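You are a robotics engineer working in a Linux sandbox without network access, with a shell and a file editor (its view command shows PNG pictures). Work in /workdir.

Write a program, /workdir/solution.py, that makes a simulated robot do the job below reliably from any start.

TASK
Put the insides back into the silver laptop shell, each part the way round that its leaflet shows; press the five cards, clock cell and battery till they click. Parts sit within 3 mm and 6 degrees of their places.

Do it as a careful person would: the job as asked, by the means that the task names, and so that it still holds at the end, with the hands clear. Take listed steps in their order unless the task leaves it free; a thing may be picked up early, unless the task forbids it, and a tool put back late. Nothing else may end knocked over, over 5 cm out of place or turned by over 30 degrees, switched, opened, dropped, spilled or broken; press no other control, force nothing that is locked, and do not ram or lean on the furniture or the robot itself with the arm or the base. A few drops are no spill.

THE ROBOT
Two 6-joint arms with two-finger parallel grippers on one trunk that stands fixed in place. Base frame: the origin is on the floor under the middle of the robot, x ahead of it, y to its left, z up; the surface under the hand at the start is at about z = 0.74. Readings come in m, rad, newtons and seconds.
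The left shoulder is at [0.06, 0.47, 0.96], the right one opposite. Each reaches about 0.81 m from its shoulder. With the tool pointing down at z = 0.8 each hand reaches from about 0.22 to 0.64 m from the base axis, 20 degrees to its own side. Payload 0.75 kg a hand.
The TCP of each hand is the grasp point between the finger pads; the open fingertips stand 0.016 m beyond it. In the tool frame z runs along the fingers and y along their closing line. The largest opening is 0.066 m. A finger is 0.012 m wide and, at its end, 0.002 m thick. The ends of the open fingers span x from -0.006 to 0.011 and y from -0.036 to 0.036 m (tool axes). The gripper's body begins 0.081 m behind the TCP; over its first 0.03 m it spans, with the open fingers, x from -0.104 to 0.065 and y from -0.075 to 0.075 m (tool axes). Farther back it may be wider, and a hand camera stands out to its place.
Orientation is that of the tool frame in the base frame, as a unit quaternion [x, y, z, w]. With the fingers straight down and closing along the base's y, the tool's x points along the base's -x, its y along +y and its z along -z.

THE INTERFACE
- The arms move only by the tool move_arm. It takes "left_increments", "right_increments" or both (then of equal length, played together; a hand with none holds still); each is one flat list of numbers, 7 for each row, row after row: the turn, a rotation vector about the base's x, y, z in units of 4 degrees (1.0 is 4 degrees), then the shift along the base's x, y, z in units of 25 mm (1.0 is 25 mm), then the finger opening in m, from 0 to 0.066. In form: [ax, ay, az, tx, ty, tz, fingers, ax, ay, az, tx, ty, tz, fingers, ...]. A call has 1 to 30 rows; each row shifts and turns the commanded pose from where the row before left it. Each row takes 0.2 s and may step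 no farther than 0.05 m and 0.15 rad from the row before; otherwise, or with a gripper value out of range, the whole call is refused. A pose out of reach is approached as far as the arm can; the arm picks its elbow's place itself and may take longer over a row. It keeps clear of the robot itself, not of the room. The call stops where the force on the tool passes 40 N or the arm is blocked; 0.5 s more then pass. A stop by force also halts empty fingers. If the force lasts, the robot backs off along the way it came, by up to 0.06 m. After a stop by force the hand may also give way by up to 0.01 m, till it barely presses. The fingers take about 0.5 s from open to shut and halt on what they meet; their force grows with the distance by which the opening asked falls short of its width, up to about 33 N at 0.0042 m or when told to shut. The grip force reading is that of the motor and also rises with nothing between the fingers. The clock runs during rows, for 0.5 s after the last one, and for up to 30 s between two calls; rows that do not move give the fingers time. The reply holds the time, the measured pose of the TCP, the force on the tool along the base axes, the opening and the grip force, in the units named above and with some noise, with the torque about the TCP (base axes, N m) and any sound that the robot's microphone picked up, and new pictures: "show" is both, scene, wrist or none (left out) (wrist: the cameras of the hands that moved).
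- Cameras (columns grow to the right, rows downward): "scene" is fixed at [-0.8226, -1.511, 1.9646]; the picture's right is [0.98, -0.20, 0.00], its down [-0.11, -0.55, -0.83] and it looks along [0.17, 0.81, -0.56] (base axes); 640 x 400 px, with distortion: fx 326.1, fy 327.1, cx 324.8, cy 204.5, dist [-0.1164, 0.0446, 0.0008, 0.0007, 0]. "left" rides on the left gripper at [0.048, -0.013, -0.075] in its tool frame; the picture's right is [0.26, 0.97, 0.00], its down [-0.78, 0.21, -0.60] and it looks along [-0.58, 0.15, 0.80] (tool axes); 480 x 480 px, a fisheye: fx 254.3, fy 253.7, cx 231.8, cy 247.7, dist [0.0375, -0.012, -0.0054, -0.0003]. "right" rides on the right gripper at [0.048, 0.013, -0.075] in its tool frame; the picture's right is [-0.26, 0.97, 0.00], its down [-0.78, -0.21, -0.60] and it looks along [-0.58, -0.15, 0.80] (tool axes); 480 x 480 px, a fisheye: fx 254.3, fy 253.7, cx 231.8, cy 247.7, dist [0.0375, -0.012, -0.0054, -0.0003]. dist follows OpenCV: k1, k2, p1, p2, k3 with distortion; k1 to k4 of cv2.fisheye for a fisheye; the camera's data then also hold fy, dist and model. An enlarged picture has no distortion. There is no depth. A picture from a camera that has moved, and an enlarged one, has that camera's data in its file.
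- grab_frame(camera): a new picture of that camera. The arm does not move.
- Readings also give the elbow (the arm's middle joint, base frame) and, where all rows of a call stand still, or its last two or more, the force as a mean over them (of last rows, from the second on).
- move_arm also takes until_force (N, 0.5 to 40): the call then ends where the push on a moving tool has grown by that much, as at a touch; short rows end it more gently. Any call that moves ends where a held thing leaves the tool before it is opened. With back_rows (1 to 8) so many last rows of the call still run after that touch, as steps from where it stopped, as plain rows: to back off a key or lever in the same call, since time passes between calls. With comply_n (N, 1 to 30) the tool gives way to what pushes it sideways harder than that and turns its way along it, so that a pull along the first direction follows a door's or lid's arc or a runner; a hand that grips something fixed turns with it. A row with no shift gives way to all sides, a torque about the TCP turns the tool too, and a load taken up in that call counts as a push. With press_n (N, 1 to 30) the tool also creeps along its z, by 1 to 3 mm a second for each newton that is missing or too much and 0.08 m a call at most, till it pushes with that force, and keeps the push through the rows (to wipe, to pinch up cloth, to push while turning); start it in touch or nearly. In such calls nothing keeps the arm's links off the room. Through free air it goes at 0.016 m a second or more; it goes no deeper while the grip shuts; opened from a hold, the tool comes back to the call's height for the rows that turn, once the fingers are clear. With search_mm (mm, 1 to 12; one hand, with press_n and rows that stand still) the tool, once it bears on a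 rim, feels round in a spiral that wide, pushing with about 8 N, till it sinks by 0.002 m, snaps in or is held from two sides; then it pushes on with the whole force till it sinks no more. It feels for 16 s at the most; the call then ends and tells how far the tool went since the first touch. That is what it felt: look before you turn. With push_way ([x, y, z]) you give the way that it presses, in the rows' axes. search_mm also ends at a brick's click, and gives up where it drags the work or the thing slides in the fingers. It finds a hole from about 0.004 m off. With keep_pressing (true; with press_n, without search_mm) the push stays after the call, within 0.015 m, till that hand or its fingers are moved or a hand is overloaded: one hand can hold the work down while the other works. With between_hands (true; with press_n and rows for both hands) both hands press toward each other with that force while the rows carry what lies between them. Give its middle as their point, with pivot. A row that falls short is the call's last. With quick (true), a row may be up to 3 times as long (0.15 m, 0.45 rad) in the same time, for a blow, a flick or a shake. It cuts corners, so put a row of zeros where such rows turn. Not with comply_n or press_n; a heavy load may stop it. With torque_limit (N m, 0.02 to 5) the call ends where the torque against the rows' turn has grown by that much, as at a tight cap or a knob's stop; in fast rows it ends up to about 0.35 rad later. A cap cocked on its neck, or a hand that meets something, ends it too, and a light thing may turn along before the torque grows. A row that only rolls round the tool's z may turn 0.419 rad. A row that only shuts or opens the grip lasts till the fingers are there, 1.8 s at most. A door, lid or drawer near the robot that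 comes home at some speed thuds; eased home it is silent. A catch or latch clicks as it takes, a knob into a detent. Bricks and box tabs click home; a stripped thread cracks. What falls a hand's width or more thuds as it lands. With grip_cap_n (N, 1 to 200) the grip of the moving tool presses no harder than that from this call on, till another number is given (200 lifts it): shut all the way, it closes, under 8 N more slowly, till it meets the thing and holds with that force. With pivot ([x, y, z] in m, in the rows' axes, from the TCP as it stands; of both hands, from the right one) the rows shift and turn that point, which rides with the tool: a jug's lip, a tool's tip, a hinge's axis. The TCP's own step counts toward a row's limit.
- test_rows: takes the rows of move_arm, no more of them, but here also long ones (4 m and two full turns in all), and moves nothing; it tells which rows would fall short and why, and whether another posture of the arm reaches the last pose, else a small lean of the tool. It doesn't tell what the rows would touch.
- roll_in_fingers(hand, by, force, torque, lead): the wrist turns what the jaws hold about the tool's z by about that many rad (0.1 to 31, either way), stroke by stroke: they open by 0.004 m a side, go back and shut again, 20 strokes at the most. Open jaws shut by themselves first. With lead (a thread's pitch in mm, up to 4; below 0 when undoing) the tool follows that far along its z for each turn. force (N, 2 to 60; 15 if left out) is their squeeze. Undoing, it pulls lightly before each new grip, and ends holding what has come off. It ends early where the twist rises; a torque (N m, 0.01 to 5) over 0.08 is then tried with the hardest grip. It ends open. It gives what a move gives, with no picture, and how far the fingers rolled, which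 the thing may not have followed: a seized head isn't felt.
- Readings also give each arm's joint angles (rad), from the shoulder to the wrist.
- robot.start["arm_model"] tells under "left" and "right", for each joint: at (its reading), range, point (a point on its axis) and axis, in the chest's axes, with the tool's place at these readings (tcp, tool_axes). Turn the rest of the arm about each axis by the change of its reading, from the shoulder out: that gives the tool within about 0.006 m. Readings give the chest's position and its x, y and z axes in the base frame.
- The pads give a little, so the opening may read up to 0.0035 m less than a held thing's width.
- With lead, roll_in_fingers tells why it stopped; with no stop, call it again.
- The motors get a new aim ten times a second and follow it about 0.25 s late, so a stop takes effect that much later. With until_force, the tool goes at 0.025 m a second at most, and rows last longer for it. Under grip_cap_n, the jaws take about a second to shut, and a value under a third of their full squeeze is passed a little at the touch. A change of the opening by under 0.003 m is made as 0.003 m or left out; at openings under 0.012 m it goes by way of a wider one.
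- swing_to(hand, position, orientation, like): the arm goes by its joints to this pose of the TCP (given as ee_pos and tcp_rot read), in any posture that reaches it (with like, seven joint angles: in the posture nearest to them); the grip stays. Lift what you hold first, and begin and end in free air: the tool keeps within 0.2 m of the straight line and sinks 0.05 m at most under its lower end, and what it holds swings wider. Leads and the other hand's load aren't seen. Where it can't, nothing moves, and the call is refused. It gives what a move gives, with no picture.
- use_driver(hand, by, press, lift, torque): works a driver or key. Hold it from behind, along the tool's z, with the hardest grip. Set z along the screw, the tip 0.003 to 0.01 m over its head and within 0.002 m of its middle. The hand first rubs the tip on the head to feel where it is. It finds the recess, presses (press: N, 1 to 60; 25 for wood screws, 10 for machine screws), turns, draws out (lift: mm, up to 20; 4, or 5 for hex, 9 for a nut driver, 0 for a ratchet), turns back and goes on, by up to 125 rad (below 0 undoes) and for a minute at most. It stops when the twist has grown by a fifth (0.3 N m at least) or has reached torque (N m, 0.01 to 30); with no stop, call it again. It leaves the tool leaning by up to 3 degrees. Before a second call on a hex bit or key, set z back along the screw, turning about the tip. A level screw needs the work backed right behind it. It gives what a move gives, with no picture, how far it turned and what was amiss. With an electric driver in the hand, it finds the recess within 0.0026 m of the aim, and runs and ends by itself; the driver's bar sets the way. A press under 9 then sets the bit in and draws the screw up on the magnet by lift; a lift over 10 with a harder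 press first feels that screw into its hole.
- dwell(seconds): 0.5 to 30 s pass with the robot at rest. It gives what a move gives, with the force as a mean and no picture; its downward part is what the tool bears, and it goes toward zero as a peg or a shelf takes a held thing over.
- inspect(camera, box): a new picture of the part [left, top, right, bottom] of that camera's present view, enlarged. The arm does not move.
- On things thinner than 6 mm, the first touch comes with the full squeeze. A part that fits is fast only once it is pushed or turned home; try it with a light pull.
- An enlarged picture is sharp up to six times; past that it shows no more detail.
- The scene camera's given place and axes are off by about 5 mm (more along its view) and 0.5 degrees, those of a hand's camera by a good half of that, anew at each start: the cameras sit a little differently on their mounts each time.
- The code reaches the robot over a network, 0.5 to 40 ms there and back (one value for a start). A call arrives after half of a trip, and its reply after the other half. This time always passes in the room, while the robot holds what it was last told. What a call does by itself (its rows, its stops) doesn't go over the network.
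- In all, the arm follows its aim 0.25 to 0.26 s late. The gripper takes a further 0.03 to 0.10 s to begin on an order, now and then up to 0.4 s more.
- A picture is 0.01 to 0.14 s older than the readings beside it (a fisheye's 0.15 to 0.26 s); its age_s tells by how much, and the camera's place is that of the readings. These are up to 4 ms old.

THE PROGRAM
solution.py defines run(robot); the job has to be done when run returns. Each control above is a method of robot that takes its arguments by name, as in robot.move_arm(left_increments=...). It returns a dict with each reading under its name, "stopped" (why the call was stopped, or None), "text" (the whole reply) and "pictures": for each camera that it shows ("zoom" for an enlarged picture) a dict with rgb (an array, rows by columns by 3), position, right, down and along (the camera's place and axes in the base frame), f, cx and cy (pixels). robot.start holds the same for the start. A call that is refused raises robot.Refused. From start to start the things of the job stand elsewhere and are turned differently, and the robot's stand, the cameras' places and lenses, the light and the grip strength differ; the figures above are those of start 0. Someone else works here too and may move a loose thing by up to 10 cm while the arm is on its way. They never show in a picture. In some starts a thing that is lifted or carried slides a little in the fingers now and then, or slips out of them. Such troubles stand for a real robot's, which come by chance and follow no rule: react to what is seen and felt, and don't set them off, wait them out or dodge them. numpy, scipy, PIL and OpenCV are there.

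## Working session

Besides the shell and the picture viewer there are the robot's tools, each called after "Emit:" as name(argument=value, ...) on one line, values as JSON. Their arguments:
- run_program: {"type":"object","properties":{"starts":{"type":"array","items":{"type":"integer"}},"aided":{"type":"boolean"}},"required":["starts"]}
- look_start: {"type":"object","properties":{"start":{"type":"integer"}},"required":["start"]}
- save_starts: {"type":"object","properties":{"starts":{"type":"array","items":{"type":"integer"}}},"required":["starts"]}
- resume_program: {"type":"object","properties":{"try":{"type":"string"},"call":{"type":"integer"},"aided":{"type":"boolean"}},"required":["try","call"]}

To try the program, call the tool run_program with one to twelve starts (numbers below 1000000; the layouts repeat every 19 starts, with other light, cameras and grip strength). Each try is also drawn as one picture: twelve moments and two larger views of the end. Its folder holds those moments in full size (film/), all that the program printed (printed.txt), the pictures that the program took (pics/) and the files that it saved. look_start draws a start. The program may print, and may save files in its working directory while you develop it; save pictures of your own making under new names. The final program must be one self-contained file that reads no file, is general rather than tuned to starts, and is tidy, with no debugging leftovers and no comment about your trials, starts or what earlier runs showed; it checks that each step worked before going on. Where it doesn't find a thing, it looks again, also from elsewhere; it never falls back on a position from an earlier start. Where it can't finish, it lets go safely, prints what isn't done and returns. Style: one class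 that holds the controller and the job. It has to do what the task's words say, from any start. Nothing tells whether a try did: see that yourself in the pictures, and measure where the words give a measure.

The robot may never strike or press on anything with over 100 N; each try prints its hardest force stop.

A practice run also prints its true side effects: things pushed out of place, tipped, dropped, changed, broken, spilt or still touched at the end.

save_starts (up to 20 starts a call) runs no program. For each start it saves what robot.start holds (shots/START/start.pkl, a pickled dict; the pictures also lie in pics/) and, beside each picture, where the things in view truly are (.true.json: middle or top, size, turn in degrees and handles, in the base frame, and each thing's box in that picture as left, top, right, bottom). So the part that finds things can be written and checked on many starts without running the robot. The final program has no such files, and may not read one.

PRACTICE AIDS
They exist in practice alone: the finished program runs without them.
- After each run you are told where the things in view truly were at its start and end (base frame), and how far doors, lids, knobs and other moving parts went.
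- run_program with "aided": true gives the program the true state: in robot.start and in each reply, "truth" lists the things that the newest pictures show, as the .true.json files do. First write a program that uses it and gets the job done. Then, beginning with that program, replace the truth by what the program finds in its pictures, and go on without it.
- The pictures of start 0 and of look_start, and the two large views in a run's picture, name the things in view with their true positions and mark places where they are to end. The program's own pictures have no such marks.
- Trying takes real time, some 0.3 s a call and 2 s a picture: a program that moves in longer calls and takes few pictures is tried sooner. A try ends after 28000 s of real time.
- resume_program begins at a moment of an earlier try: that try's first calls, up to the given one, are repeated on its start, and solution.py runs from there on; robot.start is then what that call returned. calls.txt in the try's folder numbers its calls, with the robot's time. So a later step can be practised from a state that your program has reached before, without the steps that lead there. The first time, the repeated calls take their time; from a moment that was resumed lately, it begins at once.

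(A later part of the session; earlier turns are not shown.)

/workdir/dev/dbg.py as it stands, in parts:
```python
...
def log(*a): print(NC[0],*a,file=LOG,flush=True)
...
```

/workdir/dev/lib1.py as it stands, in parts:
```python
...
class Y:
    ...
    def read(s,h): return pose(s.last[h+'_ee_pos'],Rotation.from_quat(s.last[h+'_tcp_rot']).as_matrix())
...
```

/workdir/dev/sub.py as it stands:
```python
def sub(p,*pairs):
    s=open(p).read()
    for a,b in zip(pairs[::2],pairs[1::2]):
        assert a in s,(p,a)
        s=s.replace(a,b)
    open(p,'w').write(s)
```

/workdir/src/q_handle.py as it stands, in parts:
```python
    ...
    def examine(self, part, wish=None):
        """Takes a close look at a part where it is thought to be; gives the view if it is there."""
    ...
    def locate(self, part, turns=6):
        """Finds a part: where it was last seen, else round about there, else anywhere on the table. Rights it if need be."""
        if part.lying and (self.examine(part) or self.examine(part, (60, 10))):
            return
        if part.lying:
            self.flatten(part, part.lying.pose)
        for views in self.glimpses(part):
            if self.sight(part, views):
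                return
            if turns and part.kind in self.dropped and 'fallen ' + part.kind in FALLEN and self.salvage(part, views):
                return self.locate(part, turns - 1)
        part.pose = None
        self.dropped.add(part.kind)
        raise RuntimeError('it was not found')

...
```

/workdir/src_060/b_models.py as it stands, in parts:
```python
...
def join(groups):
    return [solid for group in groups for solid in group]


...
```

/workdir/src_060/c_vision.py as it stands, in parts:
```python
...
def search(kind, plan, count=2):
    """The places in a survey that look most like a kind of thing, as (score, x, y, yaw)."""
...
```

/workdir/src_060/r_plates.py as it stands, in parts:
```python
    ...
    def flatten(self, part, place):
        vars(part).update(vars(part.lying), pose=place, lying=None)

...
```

```bash
cd /workdir; python3 - <<'EOF'
import glob,re,collections
picks=collections.Counter();slips=collections.Counter();runs=0;per=[]
su=[]
for f in sorted(glob.glob('runs/0[4-5]*/log.txt')):
    L=open(f).read().split('\n');k=None;n=0;np_=0;seq=[]
    for l in L:
        m=re.search(r'> pick (.*)',l)
        if m: k=m.group(1);picks[k]+=1;np_+=1
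        if 'left the tool' in l: slips[k]+=1;n+=1;seq.append((np_,k))
    t=' '.join(L)
    if np_>15: print(f[5:-8],np_,seq,'standups',t.count('> stand_up caddy'),t.count('> stand_up drive'))
for k in picks: print(k,picks[k],slips[k])
EOF
```

```text
046_start3 36 [] standups 1 1
048_start0 53 [(50, 'cell')] standups 1 1
048_start1 36 [(16, 'radio')] standups 1 1
048_start5 31 [] standups 1 1
048_start7 36 [(11, 'memory'), (13, 'memory'), (17, 'memory'), (19, 'memory'), (21, 'memory'), (27, 'reader')] standups 1 1
052_start5 28 [(19, 'storage'), (26, 'radio')] standups 0 0
052_start7 28 [(9, 'memory'), (17, 'storage'), (21, 'storage')] standups 0 0
053_start2 30 [(7, 'chip'), (8, 'chip'), (23, 'storage')] standups 0 0
053_start4 20 [] standups 0 0
053_start8 21 [] standups 0 0
055_start2 38 [(38, 'battery')] standups 1 1
055_start4 24 [] standups 1 1
056_start10 32 [(3, 'board'), (10, 'modem')] standups 1 8
056_start11 40 [(13, 'memory'), (36, 'battery')] standups 1 1
056_start12 41 [] standups 1 1
056_start3 22 [(6, 'pipe')] standups 1 1
056_start6 25 [] standups 1 1
056_start8 23 [] standups 1 1
056_start9 43 [(1, 'blower'), (8, 'memory'), (18, 'reader')] standups 1 4
057_start1 25 [] standups 0 0
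057_start13 29 [(5, 'chip'), (6, 'chip'), (13, 'cell')] standups 17 1
057_start14 22 [] standups 1 14
057_start15 25 [(16, 'reader')] standups 1 1
057_start16 32 [(11, 'memory'), (19, 'reader'), (29, 'battery')] standups 1 1
057_start17 24 [] standups 1 3
057_start3 21 [(17, 'fallen reader')] standups 0 0
058_start23 26 [(13, 'storage')] standups 1 1
058_start28 28 [] standups 1 4
058_start29 27 [(11, 'cell')] standups 1 1
058_start31 31 [(11, 'cell'), (12, 'cell'), (15, 'modem')] standups 1 1
058_start33 24 [] standups 1 1
058_start37 27 [(15, 'reader')] standups 1 1
058_start40 33 [(17, 'reader')] standups 1 1
059_start26 23 [(12, 'storage'), (14, 'reader')] standups 1 0
059_start27 29 [(1, 'blower'), (7, 'pipe'), (11, 'memory')] standups 1 1
059_start30 30 [(5, 'chip')] standups 1 1
059_start31 27 [(16, 'storage')] standups 1 1
059_start32 30 [(5, 'chip'), (10, 'memory'), (13, 'cell')] standups 1 1
059_start38 42 [(9, 'memory'), (10, 'cell'), (14, 'storage'), (18, 'reader')] standups 1 0
059_start40 53 [(7, 'pipe'), (13, 'modem'), (20, 'reader')] standups 1 1
blower 43 2
memory 178 16
cell 60 7
modem 48 3
radio 61 2
storage 70 8
jack 51 0
board 46 1
chip 91 6
pipe 46 3
port 49 0
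reader 49 9
upright caddy 40 0
upright drive 82 0
speaker 129 0
battery 84 3
hinge 108 0
fallen jack 1 0
endwise jack 1 0
sidelong jack 1 0
fallen chip 1 0
fallen memory 2 0
fallen cell 3 0
fallen modem 2 0
fallen blower 1 0
fallen radio 1 0
fallen storage 4 0
fallen port 1 0
fallen reader 1 1
fallen speaker 1 0
```

```bash
cd /workdir; cat > /tmp/e.py <<'EOF'
exec(open('dev/sub.py').read())
sub('src/q_handle.py',
"""        if part.lying and (self.examine(part) or self.examine(part, (60, 10))):
            return
""","""        if part.lying and part.misses < 3 and (self.examine(part) or self.examine(part, (60, 10))):
            return
""")
sub('src/r_plates.py',"pose=place, lying=None)","pose=place, lying=None, misses=0)")
EOF
python3 /tmp/e.py; bash dev/mk.sh dev/dbg.py dev/job.py dev/full1.py; df -h /workdir | tail -1; du -sh runs
```

```text
2191 solution.py
/dev/vda        252G   35G   47G  43% /
33G	runs
```

Emit:
run_program(starts=[57,59,45,46,49,50,56], aided=true)

```text
start 57: the program ran to its end; ended at 2744 s after 1484 calls; force stops 1, the hardest at 40 N; side effects: none; picture: runs/062_start57/film.png
truly, at the start (base frame, m): silver laptop shell middle [0.413, 0.029, 0.749], turned 96.0 degrees; blue main board middle [0.375, 0.353, 0.748], turned -89.0 degrees; black blower middle [0.321, 0.521, 0.745], turned -95.0 degrees; disk caddy middle [0.444, 0.5, 0.745], turned -87.0 degrees; slim disc drive middle [0.39, -0.257, 0.747], turned -90.0 degrees; card reader middle [0.283, -0.407, 0.744], turned 92.0 degrees; small port board middle [0.434, -0.375, 0.744], turned -38.0 degrees; yellow charging jack middle [0.287, -0.315, 0.747], turned -154.0 degrees; small speaker middle [0.588, 0.287, 0.746], turned -88.0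 degrees; left lid hinge middle [0.673, 0.413, 0.766], turned -49.0 degrees; small speaker middle [0.616, -0.101, 0.746], turned -66.0 degrees; right lid hinge middle [0.666, 0.35, 0.766], turned 83.0 degrees; copper heat pipe middle [0.56, 0.419, 0.753], turned -86.0 degrees; dual core chip middle [0.657, -0.416, 0.755], turned 5.0 degrees; long battery block middle [0.629, 0.092, 0.749], turned -75.0 degrees; memory card middle [0.639, -0.221, 0.754], turned -85.0 degrees
truly, at the end (base frame, m): silver laptop shell middle [0.413, 0.031, 0.749], turned 95.0 degrees; blue main board middle [0.441, 0.011, 0.756], turned 95.0 degrees; black blower middle [0.393, -0.1, 0.749], turned 95.0 degrees; disk caddy middle [0.492, -0.106, 0.749], turned 95.0 degrees; slim disc drive middle [0.401, 0.152, 0.751], turned 95.0 degrees; card reader middle [0.497, 0.13, 0.748], turned 95.0 degrees; small port board middle [0.491, 0.202, 0.748], turned 95.0 degrees; yellow charging jack middle [0.509, 0.176, 0.751], turned 95.0 degrees; small speaker middle [0.307, 0.145, 0.75], turned 95.0 degrees; left lid hinge middle [0.332, -0.138, 0.776], turned 96.0 degrees; small speaker middle [0.328, -0.099, 0.75], turned 95.0 degrees; right lid hinge middle [0.305, 0.183, 0.776], turned 94.0 degrees; copper heat pipe middle [0.392, -0.083, 0.752], turned 95.0 degrees; dual core chip middle [0.387, -0.03, 0.753], turned 95.0 degrees; long battery block middle [0.319, 0.023, 0.753], turned 95.0 degrees; memory card middle [0.39, 0.056, 0.754], turned 95.0 degrees
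t=2744 NOT DONE: []

start 59: the program ran to its end; ended at 2757 s after 1515 calls; force stops 0; side effects: none; picture: runs/062_start59/film.png
truly, at the start (base frame, m): silver laptop shell middle [0.376, -0.015, 0.749], turned 88.0 degrees; blue main board middle [0.374, 0.28, 0.748], turned -85.0 degrees; black blower middle [0.281, 0.459, 0.745], turned 2.0 degrees; disk caddy middle [0.378, 0.445, 0.745], turned 168.0 degrees; slim disc drive middle [0.312, -0.323, 0.747], turned 19.0 degrees; card reader middle [0.355, -0.457, 0.744], turned 45.0 degrees; small port board middle [0.713, -0.355, 0.744], turned 32.0 degrees; yellow charging jack middle [0.421, -0.291, 0.747], turned 164.0 degrees; small speaker middle [0.716, 0.337, 0.746], turned -43.0 degrees; left lid hinge middle [0.568, 0.165, 0.766], turned 79.0 degrees; small speaker middle [0.728, -0.267, 0.746], turned 179.0 degrees; right lid hinge middle [0.631, 0.091, 0.766], turned 82.0 degrees; copper heat pipe middle [0.55, 0.312, 0.753], turned -95.0 degrees; dual core chip middle [0.585, -0.461, 0.755], turned 1.0 degrees; long battery block middle [0.613, -0.073, 0.749], turned 119.0 degrees; memory card middle [0.583, -0.265, 0.754], turned -89.0 degrees
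truly, at the end (base frame, m): silver laptop shell middle [0.377, -0.012, 0.749], turned 88.0 degrees; blue main board middle [0.402, -0.035, 0.756], turned 88.0 degrees; black blower middle [0.34, -0.139, 0.749], turned 88.0 degrees; disk caddy middle [0.437, -0.158, 0.749], turned 88.0 degrees; slim disc drive middle [0.38, 0.109, 0.751], turned 88.0 degrees; card reader middle [0.472, 0.076, 0.748], turned 88.0 degrees; yellow charging jack middle [0.49, 0.12, 0.751], turned 88.0 degrees; small speaker middle [0.286, 0.114, 0.75], turned 88.0 degrees; left lid hinge middle [0.276, -0.17, 0.776], turned 88.0 degrees; small speaker middle [0.276, -0.13, 0.75], turned -92.0 degrees; right lid hinge middle [0.288, 0.152, 0.776], turned 88.0 degrees; copper heat pipe middle [0.341, -0.122, 0.752], turned 87.0 degrees; dual core chip middle [0.343, -0.068, 0.753], turned 88.0 degrees; long battery block middle [0.282, -0.008, 0.753], turned 88.0 degrees; memory card middle [0.445, 0.013, 0.754], turned 88.0 degrees; memory card middle [0.357, 0.016, 0.754], turned 88.0 degrees
t=2757 NOT DONE: []

start 45: the program ran to its end; ended at 2338 s after 1224 calls; force stops 0; side effects: none; picture: runs/062_start45/film.png
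truly, at the start (base frame, m): silver laptop shell middle [0.392, 0.04, 0.749], turned -90.0 degrees; blue main board middle [0.297, 0.33, 0.748], turned -96.0 degrees; black blower middle [0.275, 0.501, 0.745], turned 60.0 degrees; disk caddy middle [0.383, 0.509, 0.745], turned 6.0 degrees; slim disc drive middle [0.275, -0.223, 0.747], turned 1.0 degrees; card reader middle [0.348, -0.382, 0.744], turned -30.0 degrees; small port board middle [0.332, -0.456, 0.744], turned -95.0 degrees; yellow charging jack middle [0.268, -0.429, 0.747], turned 93.0 degrees; small speaker middle [0.708, 0.312, 0.746], turned 66.0 degrees; left lid hinge middle [0.65, 0.466, 0.766], turned -122.0 degrees; small speaker middle [0.625, -0.225, 0.746], turned -72.0 degrees; right lid hinge middle [0.626, 0.322, 0.766], turned 2.0 degrees; copper heat pipe middle [0.516, 0.317, 0.746], turned -72.0 degrees; dual core chip middle [0.531, -0.408, 0.755], turned 0.0 degrees; long battery block middle [0.592, -0.043, 0.749], turned 109.0 degrees; memory card middle [0.531, -0.212, 0.754], turned -90.0 degrees
truly, at the end (base frame, m): silver laptop shell middle [0.393, 0.041, 0.749], turned -91.0 degrees; blue main board middle [0.368, 0.063, 0.756], turned -91.0 degrees; black blower middle [0.426, 0.168, 0.749], turned -91.0 degrees; disk caddy middle [0.329, 0.185, 0.749], turned -91.0 degrees; slim disc drive middle [0.393, -0.08, 0.751], turned -91.0 degrees; card reader middle [0.3, -0.05, 0.748], turned -91.0 degrees; small port board middle [0.299, -0.122, 0.748], turned -91.0 degrees; yellow charging jack middle [0.283, -0.094, 0.751], turned -91.0 degrees; small speaker middle [0.491, 0.161, 0.75], turned 89.0 degrees; left lid hinge middle [0.492, 0.2, 0.776], turned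 -91.0 degrees; small speaker middle [0.487, -0.082, 0.75], turned -91.0 degrees; right lid hinge middle [0.487, -0.122, 0.776], turned -91.0 degrees; copper heat pipe middle [0.426, 0.151, 0.752], turned -91.0 degrees; long battery block middle [0.488, 0.04, 0.753], turned -91.0 degrees; memory card middle [0.327, 0.015, 0.754], turned -91.0 degrees; memory card middle [0.415, 0.013, 0.754], turned -92.0 degrees
t=2338 NOT DONE: []

start 46: the program ran to its end; ended at 2656 s after 1487 calls; force stops 0; side effects: none; picture: runs/062_start46/film.png
truly, at the start (base frame, m): silver laptop shell middle [0.347, -0.016, 0.749], turned -88.0 degrees; blue main board middle [0.325, 0.313, 0.748], turned -114.0 degrees; black blower middle [0.259, 0.497, 0.745], turned -73.0 degrees; disk caddy middle [0.563, 0.51, 0.745], turned -76.0 degrees; slim disc drive middle [0.289, -0.315, 0.747], turned -93.0 degrees; card reader middle [0.221, -0.48, 0.744], turned -26.0 degrees; small port board middle [0.297, -0.494, 0.744], turned -173.0 degrees; yellow charging jack middle [0.311, -0.412, 0.747], turned 51.0 degrees; small speaker middle [0.57, -0.186, 0.746], turned -22.0 degrees; left lid hinge middle [0.606, 0.396, 0.766], turned -98.0 degrees; small speaker middle [0.692, -0.396, 0.746], turned -83.0 degrees; right lid hinge middle [0.716, 0.351, 0.766], turned 36.0 degrees; copper heat pipe middle [0.571, 0.258, 0.745], turned -164.0 degrees; dual core chip middle [0.528, -0.47, 0.755], turned 3.0 degrees; long battery block middle [0.585, 0.025, 0.749], turned -75.0 degrees; memory card middle [0.517, -0.275, 0.754], turned -87.0 degrees
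truly, at the end (base frame, m): silver laptop shell middle [0.348, -0.014, 0.749], turned -89.0 degrees; blue main board middle [0.321, 0.008, 0.756], turned -89.0 degrees; black blower middle [0.377, 0.114, 0.749], turned -89.0 degrees; disk caddy middle [0.278, 0.127, 0.749], turned -89.0 degrees; slim disc drive middle [0.352, -0.135, 0.751], turned -89.0 degrees; card reader middle [0.258, -0.108, 0.748], turned -89.0 degrees; small port board middle [0.259, -0.18, 0.748], turned -89.0 degrees; yellow charging jack middle [0.243, -0.153, 0.751], turned -89.0 degrees; small speaker middle [0.446, -0.134, 0.75], turned -89.0 degrees; right lid hinge middle [0.446, -0.173, 0.776], turned -90.0 degrees; copper heat pipe middle [0.377, 0.098, 0.752], turned -89.0 degrees; long battery block middle [0.442, -0.012, 0.753], turned -89.0 degrees; memory card middle [0.37, -0.041, 0.754], turned -89.0 degrees; memory card middle [0.282, -0.043, 0.754], turned -89.0 degrees; storage card middle [0.379, 0.002, 0.754], turned -89.0 degrees; new processor middle [0.307, 0.632, 0.755], turned -90.0 degrees
t=2656 NOT DONE: []

start 49: the program ran to its end; ended at 3103 s after 1801 calls; force stops 0; side effects: none; picture: runs/062_start49/film.png
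truly, at the start (base frame, m): silver laptop shell middle [0.391, 0.138, 0.749], turned -87.0 degrees; blue main board middle [0.328, 0.422, 0.748], turned -89.0 degrees; black blower middle [0.241, 0.663, 0.745], turned -10.0 degrees; disk caddy middle [0.4, 0.599, 0.745], turned -116.0 degrees; slim disc drive middle [0.295, -0.172, 0.747], turned -94.0 degrees; card reader middle [0.238, -0.305, 0.744], turned -136.0 degrees; small port board middle [0.718, -0.253, 0.744], turned 114.0 degrees; yellow charging jack middle [0.313, -0.294, 0.747], turned -86.0 degrees; small speaker middle [0.564, 0.3, 0.746], turned -161.0 degrees; left lid hinge middle [0.67, 0.336, 0.766], turned 143.0 degrees; small speaker middle [0.607, -0.025, 0.746], turned -139.0 degrees; right lid hinge middle [0.661, 0.447, 0.766], turned -6.0 degrees; copper heat pipe middle [0.532, 0.53, 0.753], turned -89.0 degrees; dual core chip middle [0.533, -0.335, 0.755], turned 2.0 degrees; long battery block middle [0.572, 0.129, 0.749], turned -91.0 degrees; memory card middle [0.525, -0.139, 0.754], turned -88.0 degrees
truly, at the end (base frame, m): silver laptop shell middle [0.39, 0.141, 0.749], turned -88.0 degrees; blue main board middle [0.365, 0.162, 0.756], turned -88.0 degrees; black blower middle [0.417, 0.27, 0.749], turned -87.0 degrees; disk caddy middle [0.324, 0.277, 0.753], turned -78.0 degrees; slim disc drive middle [0.396, 0.02, 0.751], turned -88.0 degrees; card reader middle [0.302, 0.046, 0.748], turned -88.0 degrees; small port board middle [0.304, -0.026, 0.748], turned -88.0 degrees; yellow charging jack middle [0.287, 0.001, 0.751], turned -88.0 degrees; small speaker middle [0.483, 0.266, 0.75], turned -88.0 degrees; left lid hinge middle [0.67, 0.336, 0.766],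 turned 143.0 degrees; small speaker middle [0.491, 0.022, 0.75], turned -88.0 degrees; right lid hinge middle [0.661, 0.447, 0.766], turned -6.0 degrees; copper heat pipe middle [0.419, 0.253, 0.752], turned -88.0 degrees; dual core chip middle [0.421, 0.199, 0.753], turned -88.0 degrees; long battery block middle [0.485, 0.144, 0.753], turned -88.0 degrees; memory card middle [0.414, 0.114, 0.754], turned -88.0 degrees
WATCHDOG
t=3103 NOT DONE: [('caddy', 'it is stuck short of its place'), ('hinge', 'its turn did not come'), ('hinge', 'its turn did not come')]

start 50: the program ran to its end; ended at 2784 s after 1554 calls; force stops 4, the hardest at 40 N; side effects: none; picture: runs/062_start50/film.png
truly, at the start (base frame, m): silver laptop shell middle [0.365, 0.135, 0.749], turned -92.0 degrees; blue main board middle [0.318, 0.458, 0.748], turned -88.0 degrees; black blower middle [0.26, 0.629, 0.745], turned 154.0 degrees; disk caddy middle [0.387, 0.587, 0.745], turned -87.0 degrees; slim disc drive middle [0.308, -0.149, 0.747], turned -88.0 degrees; card reader middle [0.279, -0.319, 0.744], turned -26.0 degrees; small port board middle [0.355, -0.264, 0.744], turned -4.0 degrees; yellow charging jack middle [0.287, -0.258, 0.747], turned -112.0 degrees; small speaker middle [0.653, 0.409, 0.746], turned 156.0 degrees; left lid hinge middle [0.592, 0.369, 0.766], turned 158.0 degrees; small speaker middle [0.548, -0.061, 0.746], turned -109.0 degrees; right lid hinge middle [0.66, 0.518, 0.766], turned 15.0 degrees; copper heat pipe middle [0.503, 0.52, 0.753], turned -88.0 degrees; dual core chip middle [0.54, -0.337, 0.755], turned 2.0 degrees; long battery block middle [0.603, 0.161, 0.749], turned -96.0 degrees; memory card middle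 [0.533, -0.141, 0.754], turned -88.0 degrees
truly, at the end (base frame, m): silver laptop shell middle [0.364, 0.134, 0.749], turned -91.0 degrees; blue main board middle [0.34, 0.157, 0.756], turned -91.0 degrees; black blower middle [0.399, 0.261, 0.749], turned -91.0 degrees; disk caddy middle [0.302, 0.279, 0.749], turned -91.0 degrees; slim disc drive middle [0.363, 0.013, 0.751], turned -91.0 degrees; small port board middle [0.269, -0.028, 0.748], turned -91.0 degrees; yellow charging jack middle [0.253, 0.0, 0.751], turned -91.0 degrees; small speaker middle [0.464, 0.254, 0.75], turned 89.0 degrees; left lid hinge middle [0.465, 0.293, 0.776], turned -92.0 degrees; small speaker middle [0.458, 0.01, 0.75], turned -91.0 degrees; right lid hinge middle [0.457, -0.029, 0.776], turned -91.0 degrees; copper heat pipe middle [0.399, 0.245, 0.752], turned -91.0 degrees; dual core chip middle [0.399, 0.191, 0.753], turned -91.0 degrees; long battery block middle [0.459, 0.132, 0.753], turned -91.0 degrees; memory card middle [0.298, 0.109, 0.754], turned -91.0 degrees; memory card middle [0.386, 0.106, 0.754], turned -91.0 degrees
t=2784 NOT DONE: []

start 56: the program ran to its end; ended at 3132 s after 1733 calls; force stops 0; side effects: none; picture: runs/062_start56/film.png
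truly, at the start (base frame, m): silver laptop shell middle [0.437, -0.008, 0.749], turned -89.0 degrees; blue main board middle [0.41, 0.281, 0.748], turned -86.0 degrees; black blower middle [0.341, 0.518, 0.745], turned 134.0 degrees; disk caddy middle [0.439, 0.417, 0.745], turned -80.0 degrees; slim disc drive middle [0.342, -0.307, 0.747], turned -80.0 degrees; card reader middle [0.307, -0.44, 0.744], turned -84.0 degrees; small port board middle [0.411, -0.436, 0.744], turned -38.0 degrees; yellow charging jack middle [0.362, -0.505, 0.747], turned 8.0 degrees; small speaker middle [0.649, 0.15, 0.746], turned -56.0 degrees; left lid hinge middle [0.602, 0.208, 0.766], turned -180.0 degrees; small speaker middle [0.695, -0.305, 0.746], turned 38.0 degrees; right lid hinge middle [0.759, 0.328, 0.766], turned 139.0 degrees; copper heat pipe middle [0.644, 0.371, 0.747], turned 119.0 degrees; dual core chip middle [0.607, -0.451, 0.755], turned 8.0 degrees; long battery block middle [0.639, -0.085, 0.749], turned -71.0 degrees; memory card middle [0.581, -0.257, 0.754], turned -82.0 degrees
truly, at the end (base frame, m): silver laptop shell middle [0.438, -0.005, 0.749], turned -91.0 degrees; blue main board middle [0.413, 0.017, 0.756], turned -91.0 degrees; black blower middle [0.471, 0.122, 0.749], turned -90.0 degrees; disk caddy middle [0.374, 0.138, 0.749], turned -91.0 degrees; slim disc drive middle [0.438, -0.126, 0.751], turned -91.0 degrees; card reader middle [0.345, -0.096, 0.748], turned -91.0 degrees; small port board middle [0.345, -0.168, 0.748], turned -91.0 degrees; yellow charging jack middle [0.329, -0.141, 0.751], turned -91.0 degrees; small speaker middle [0.535, 0.116, 0.75], turned -91.0 degrees; left lid hinge middle [0.527, 0.268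, 0.756], turned 120.0 degrees; small speaker middle [0.533, -0.128, 0.75], turned 89.0 degrees; right lid hinge middle [0.533, -0.167, 0.776], turned -90.0 degrees; copper heat pipe middle [0.47, 0.106, 0.752], turned -90.0 degrees; dual core chip middle [0.47, 0.052, 0.753], turned -91.0 degrees; long battery block middle [0.533, -0.006, 0.753], turned -91.0 degrees; memory card middle [0.372, -0.032, 0.754], turned -90.0 degrees
Not done: the hinge (it has not stayed in its place).
t=3132 NOT DONE: [('hinge', 'it has not stayed in its place')]
```

```bash
cd /workdir; for s in 57 59 45 46 49 50 56; do echo "== $s"; grep -n -e SETBACK -e STOPPED -e 'inspect.*False' -e 'press.*False' runs/062_start$s/log.txt | cut -c1-190 | head -50; tail -1 runs/062_start$s/log.txt; done
```

```text
== 57
233:393    STOPPED stopped in row 19 (right hand): the held thing left the tool; the commanded pose is now the measured one
234:393   SETBACK in put_down it slipped out of the fingers
368:616    STOPPED stopped in row 5 (right hand): the held thing left the tool; the commanded pose is now the measured one
369:616   SETBACK in put_down it slipped out of the fingers
404:660    STOPPED stopped in row 7 (right hand): the held thing left the tool; the commanded pose is now the measured one
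405:660   SETBACK in insert it slipped out of the fingers
431:717    STOPPED stopped in row 5 (left hand): the force on the tool passed its limit at 40 N (the readings are from after the stop); the commanded pose is now the measured one
432:718   SETBACK in press it did not click
525:875    inspect reader False [-7.0 -6.4 2.6 | -3.4 3.1 -1.2][-7.0 -6.4 2.6 | -3.4 3.1 -1.2]
707:1116    inspect drive False [-19.4 -0.2 -0.5 | 0.4 0.6 -0.5][-19.4 -0.2 -0.5 | 0.4 0.6 -0.5]
1484 STATE end t=2744 cpu=135
== 59
127:237   SETBACK in pick the fingers missed it
150:273    STOPPED stopped in row 4 (right hand): the held thing left the tool; the commanded pose is now the measured one
418:719    inspect reader False [3.2 -2.8 4.8 | 0.5 -0.3 3.9][3.2 -2.8 5.0 | -0.5 0.2 3.9]
618:995    inspect drive False [-19.2 0.0 -1.2 | 0.3 0.4 0.1][-19.2 0.0 -1.2 | 0.3 0.4 0.1]
1515 STATE end t=2757 cpu=138
== 45
439:820    inspect drive False [-22.8 0.1 -0.5 | 0.0 0.6 -0.4][-22.8 0.1 -0.5 | 0.0 0.6 -0.4]
1224 STATE end t=2338 cpu=127
== 46
84:161    inspect jack False [-1.4 0.9 3.3 | -3.8 3.9 -1.6][-1.4 0.9 3.3 | -3.8 3.9 -1.6]
448:720    inspect drive False [-19.1 -0.3 -1.0 | 0.1 0.2 0.0][-19.1 -0.3 -1.0 | 0.1 0.2 0.0]
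795:1138   SETBACK in insert it does not go on to its pins
897:1223    inspect speaker False [0.6 2.0 2.0 | 0.4 -10.8 178.9][0.6 2.0 2.0 | 0.4 -10.8 178.9]
937:1309    inspect speaker False [0.6 1.2 1.5 | -0.0 -10.7 179.3][0.6 1.2 1.5 | -0.0 -10.7 179.3]
1487 STATE end t=2656 cpu=119
== 49
83:164    STOPPED stopped in row 5 (left hand): the held thing left the tool; the commanded pose is now the measured one
258:487    STOPPED stopped in row 4 (right hand): the held thing left the tool; the commanded pose is now the measured one
347:631    STOPPED stopped in row 11 (right hand): the held thing left the tool; the commanded pose is now the measured one
348:631   SETBACK in put_down it slipped out of the fingers
380:678   SETBACK in pick it has moved
466:826    STOPPED stopped in row 4 (right hand): the held thing left the tool; the commanded pose is now the measured one
517:912    STOPPED stopped in row 5 (left hand): the held thing left the tool; the commanded pose is now the measured one
518:912   SETBACK in insert it slipped out of the fingers
567:986    inspect caddy False [4.5 11.7 3.8 | 3.2 0.1 5.9][4.5 11.7 3.8 | 3.2 0.1 5.9]
576:996    inspect caddy False [2.9 5.2 3.7 | 3.8 1.3 9.0][2.9 5.2 3.7 | 3.8 1.3 9.0]
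585:1006    inspect caddy False [3.1 5.3 4.1 | 4.2 1.2 9.1][3.1 5.3 4.1 | 4.2 1.2 9.1]
594:1016    inspect caddy False [3.2 5.2 4.0 | 4.3 1.4 9.4][3.2 5.2 4.0 | 4.3 1.4 9.4]
603:1026    inspect caddy False [3.2 5.3 4.1 | 4.1 1.3 9.4][3.2 5.3 4.1 | 4.1 1.3 9.4]
612:1032    inspect caddy False [3.2 5.3 4.2 | 4.3 1.4 9.4][3.2 5.3 4.2 | 4.3 1.4 9.4]
621:1038    inspect caddy False [3.1 5.3 3.8 | 4.1 1.7 9.3][3.1 5.3 3.8 | 4.1 1.7 9.3]
630:1044    inspect caddy False [3.2 5.3 4.0 | 4.3 1.3 9.3][3.2 5.3 4.0 | 4.3 1.3 9.3]
639:1050    inspect caddy False [3.2 5.2 4.0 | 4.2 1.4 9.4][3.2 5.2 4.0 | 4.2 1.4 9.4]
648:1056    inspect caddy False [3.2 5.3 4.1 | 4.3 1.2 9.4][3.2 5.3 4.1 | 4.3 1.2 9.4]
657:1062    inspect caddy False [3.1 5.3 3.8 | 4.1 1.6 9.3][3.1 5.3 3.8 | 4.1 1.6 9.3]
666:1068    inspect caddy False [3.2 5.3 4.0 | 4.2 1.3 9.4][3.2 5.3 4.0 | 4.2 1.3 9.4]
720:1122    inspect drive False [-19.1 -0.2 -0.8 | 0.2 0.5 -0.1][-19.1 -0.2 -0.8 | 0.2 0.5 -0.1]
815:1315    inspect speaker False [-0.2 -2.3 2.8 | 1.8 12.0 179.3][-0.2 -2.3 2.8 | 1.8 12.0 179.3]
927:1507    inspect caddy False [4.7 5.2 3.4 | 3.8 1.3 10.6][4.7 5.2 3.4 | 3.8 1.3 10.6]
936:1513    inspect caddy False [4.7 5.1 3.5 | 3.7 1.5 10.6][4.7 5.1 3.5 | 3.7 1.5 10.6]
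945:1519    inspect caddy False [4.8 5.2 3.2 | 3.9 1.4 10.6][4.8 5.2 3.2 | 3.9 1.4 10.6]
954:1525    inspect caddy False [4.7 5.1 3.4 | 3.9 1.4 10.6][4.7 5.1 3.4 | 3.9 1.4 10.6]
963:1531    inspect caddy False [4.7 5.2 3.3 | 3.8 1.4 10.5][4.7 5.2 3.3 | 3.8 1.4 10.5]
972:1537    inspect caddy False [4.7 5.1 3.4 | 3.8 1.4 10.6][4.7 5.1 3.4 | 3.8 1.4 10.6]
981:1543    inspect caddy False [4.7 5.2 3.4 | 3.9 1.3 10.5][4.7 5.2 3.4 | 3.9 1.3 10.5]
1049:1657    inspect caddy False [4.7 5.1 3.4 | 3.6 1.4 10.6][4.7 5.1 3.4 | 3.6 1.4 10.6]
1058:1663    inspect caddy False [4.7 5.1 3.4 | 3.8 1.6 10.5][4.7 5.1 3.4 | 3.8 1.6 10.5]
1067:1669    inspect caddy False [4.6 5.1 3.3 | 3.9 1.6 10.6][4.6 5.1 3.3 | 3.9 1.6 10.6]
1076:1675    inspect caddy False [4.6 5.2 3.0 | 3.6 1.8 10.5][4.6 5.2 3.0 | 3.6 1.8 10.5]
1085:1681    inspect caddy False [4.6 5.1 3.4 | 3.9 1.5 10.5][4.6 5.1 3.4 | 3.9 1.5 10.5]
1094:1687    inspect caddy False [4.7 5.1 3.4 | 3.8 1.4 10.6][4.7 5.1 3.4 | 3.8 1.4 10.6]
1103:1693    inspect caddy False [4.7 5.1 3.5 | 3.8 1.5 10.5][4.7 5.1 3.5 | 3.8 1.5 10.5]
1112:1699    inspect caddy False [4.7 5.1 3.3 | 4.0 1.4 10.6][4.7 5.1 3.3 | 4.0 1.4 10.6]
1801 STATE end t=3103 cpu=176
== 50
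201:341    STOPPED stopped in row 1 (left hand): the held thing left the tool; the commanded pose is now the measured one
202:341   SETBACK in insert it slipped out of the fingers
251:383    STOPPED stopped in row 6 (left hand): the force on the tool passed its limit at 40 N (the readings are from after the stop); the commanded pose is now the measured one
252:384   SETBACK in press it did not click
270:390    inspect memory False [3.1 5.2 1.2 | -1.4 0.1 -3.8][3.1 5.2 1.2 | -1.5 0.1 -3.8]
318:433   SETBACK in press it did not click
336:440    inspect memory False [5.7 5.1 1.0 | -1.1 0.7 -8.2][5.7 5.1 1.0 | -1.2 0.7 -8.1]
382:477    STOPPED stopped in row 8 (left hand): the force on the tool passed its limit at 40 N (the readings are from after the stop); the commanded pose is now the measured one
383:478   SETBACK in press it did not click
401:484    inspect memory False [3.6 5.0 0.9 | -1.4 0.8 -3.4][3.5 5.1 0.8 | -1.6 0.8 -3.3]
447:517    STOPPED stopped in row 6 (left hand): the force on the tool passed its limit at 40 N (the readings are from after the stop); the commanded pose is now the measured one
448:518   SETBACK in press it did not click
466:524    inspect memory False [4.4 7.0 1.0 | -1.5 0.8 -5.4][4.4 7.0 1.0 | -1.5 0.9 -5.4]
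519:559    STOPPED stopped in row 7 (left hand): the force on the tool passed its limit at 40 N (the readings are from after the stop); the commanded pose is now the measured one
520:560   SETBACK in press it did not click
538:566    inspect memory False [2.7 3.2 1.1 | -1.3 0.9 -2.7][2.7 3.2 1.1 | -1.3 0.9 -2.7]
831:1037    inspect caddy False [-2.6 0.8 2.7 | 0.5 3.5 -0.3][-2.6 0.8 2.7 | 0.5 3.5 -0.3]
896:1104    inspect drive False [-21.3 0.1 -0.9 | 0.2 0.3 -0.5][-21.3 0.1 -0.9 | 0.2 0.3 -0.5]
1050:1331    STOPPED stopped in row 3 (left hand): the held thing left the tool; the commanded pose is now the measured one
1554 STATE end t=2784 cpu=153
== 56
503:910    inspect drive False [-24.3 -13.4 5.3 | -5.5 0.4 -4.9][-24.3 -13.4 5.3 | -5.5 0.4 -4.9]
512:919    inspect drive False [-27.2 -1.3 2.9 | -3.2 -0.1 -1.8][-27.2 -1.3 2.9 | -3.2 -0.1 -1.8]
521:929    inspect drive False [-27.5 0.0 -0.9 | 0.4 0.3 -0.3][-27.5 0.0 -0.9 | 0.4 0.3 -0.3]
610:1093   SETBACK in make_room there is no way to bring it to its place
618:1097   SETBACK in make_room there is no way to bring it to its place
626:1101   SETBACK in make_room there is no way to bring it to its place
634:1105   SETBACK in make_room there is no way to bring it to its place
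642:1109   SETBACK in make_room there is no way to bring it to its place
650:1113   SETBACK in make_room there is no way to bring it to its place
717:1192   SETBACK in make_room there is no way to bring it to its place
725:1196   SETBACK in make_room there is no way to bring it to its place
733:1200   SETBACK in make_room there is no way to bring it to its place
741:1204   SETBACK in make_room there is no way to bring it to its place
749:1208   SETBACK in make_room there is no way to bring it to its place
757:1212   SETBACK in make_room there is no way to bring it to its place
828:1291   SETBACK in make_room there is no way to bring it to its place
836:1295   SETBACK in make_room there is no way to bring it to its place
844:1299   SETBACK in make_room there is no way to bring it to its place
852:1303   SETBACK in make_room there is no way to bring it to its place
860:1307   SETBACK in make_room there is no way to bring it to its place
868:1311   SETBACK in make_room there is no way to bring it to its place
935:1390   SETBACK in make_room there is no way to bring it to its place
943:1394   SETBACK in make_room there is no way to bring it to its place
951:1398   SETBACK in make_room there is no way to bring it to its place
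959:1402   SETBACK in make_room there is no way to bring it to its place
967:1406   SETBACK in make_room there is no way to bring it to its place
975:1410   SETBACK in make_room there is no way to bring it to its place
1299:1725    inspect hinge False [-0.2 -2.5 -1.1 | 0.3 -2.3 0.2][-0.6 -0.6 0.0 | 0.0 0.0 0.1]
1733 STATE end t=3132 cpu=183
```

```bash
cd /workdir; cat dev/s.sh; grep -v -e '  fit ' runs/062_start56/log.txt | sed -n '/^1085/,$p' | cut -c1-230 | grep -v -e 'make_room' -e LETGO -e follow_shell -e '> spot' | awk 'NR<30 || NR>70' | head -230
```

```text
# detail of a stretch of a log: s.sh RUN FROM TO [width]
awk -v a=$2 -v b=$3 '$1>=a && $1<=b' /workdir/runs/$1/log.txt | grep -v -e 'fit .* q0\.[0-3]' | awk '{k=$0; sub(/\[.*/,"",k); sub(/q[0-9.]+ n[0-9]+/,"",k); if(k!=l) print; l=k}' | cut -c1-${4:-130}
```

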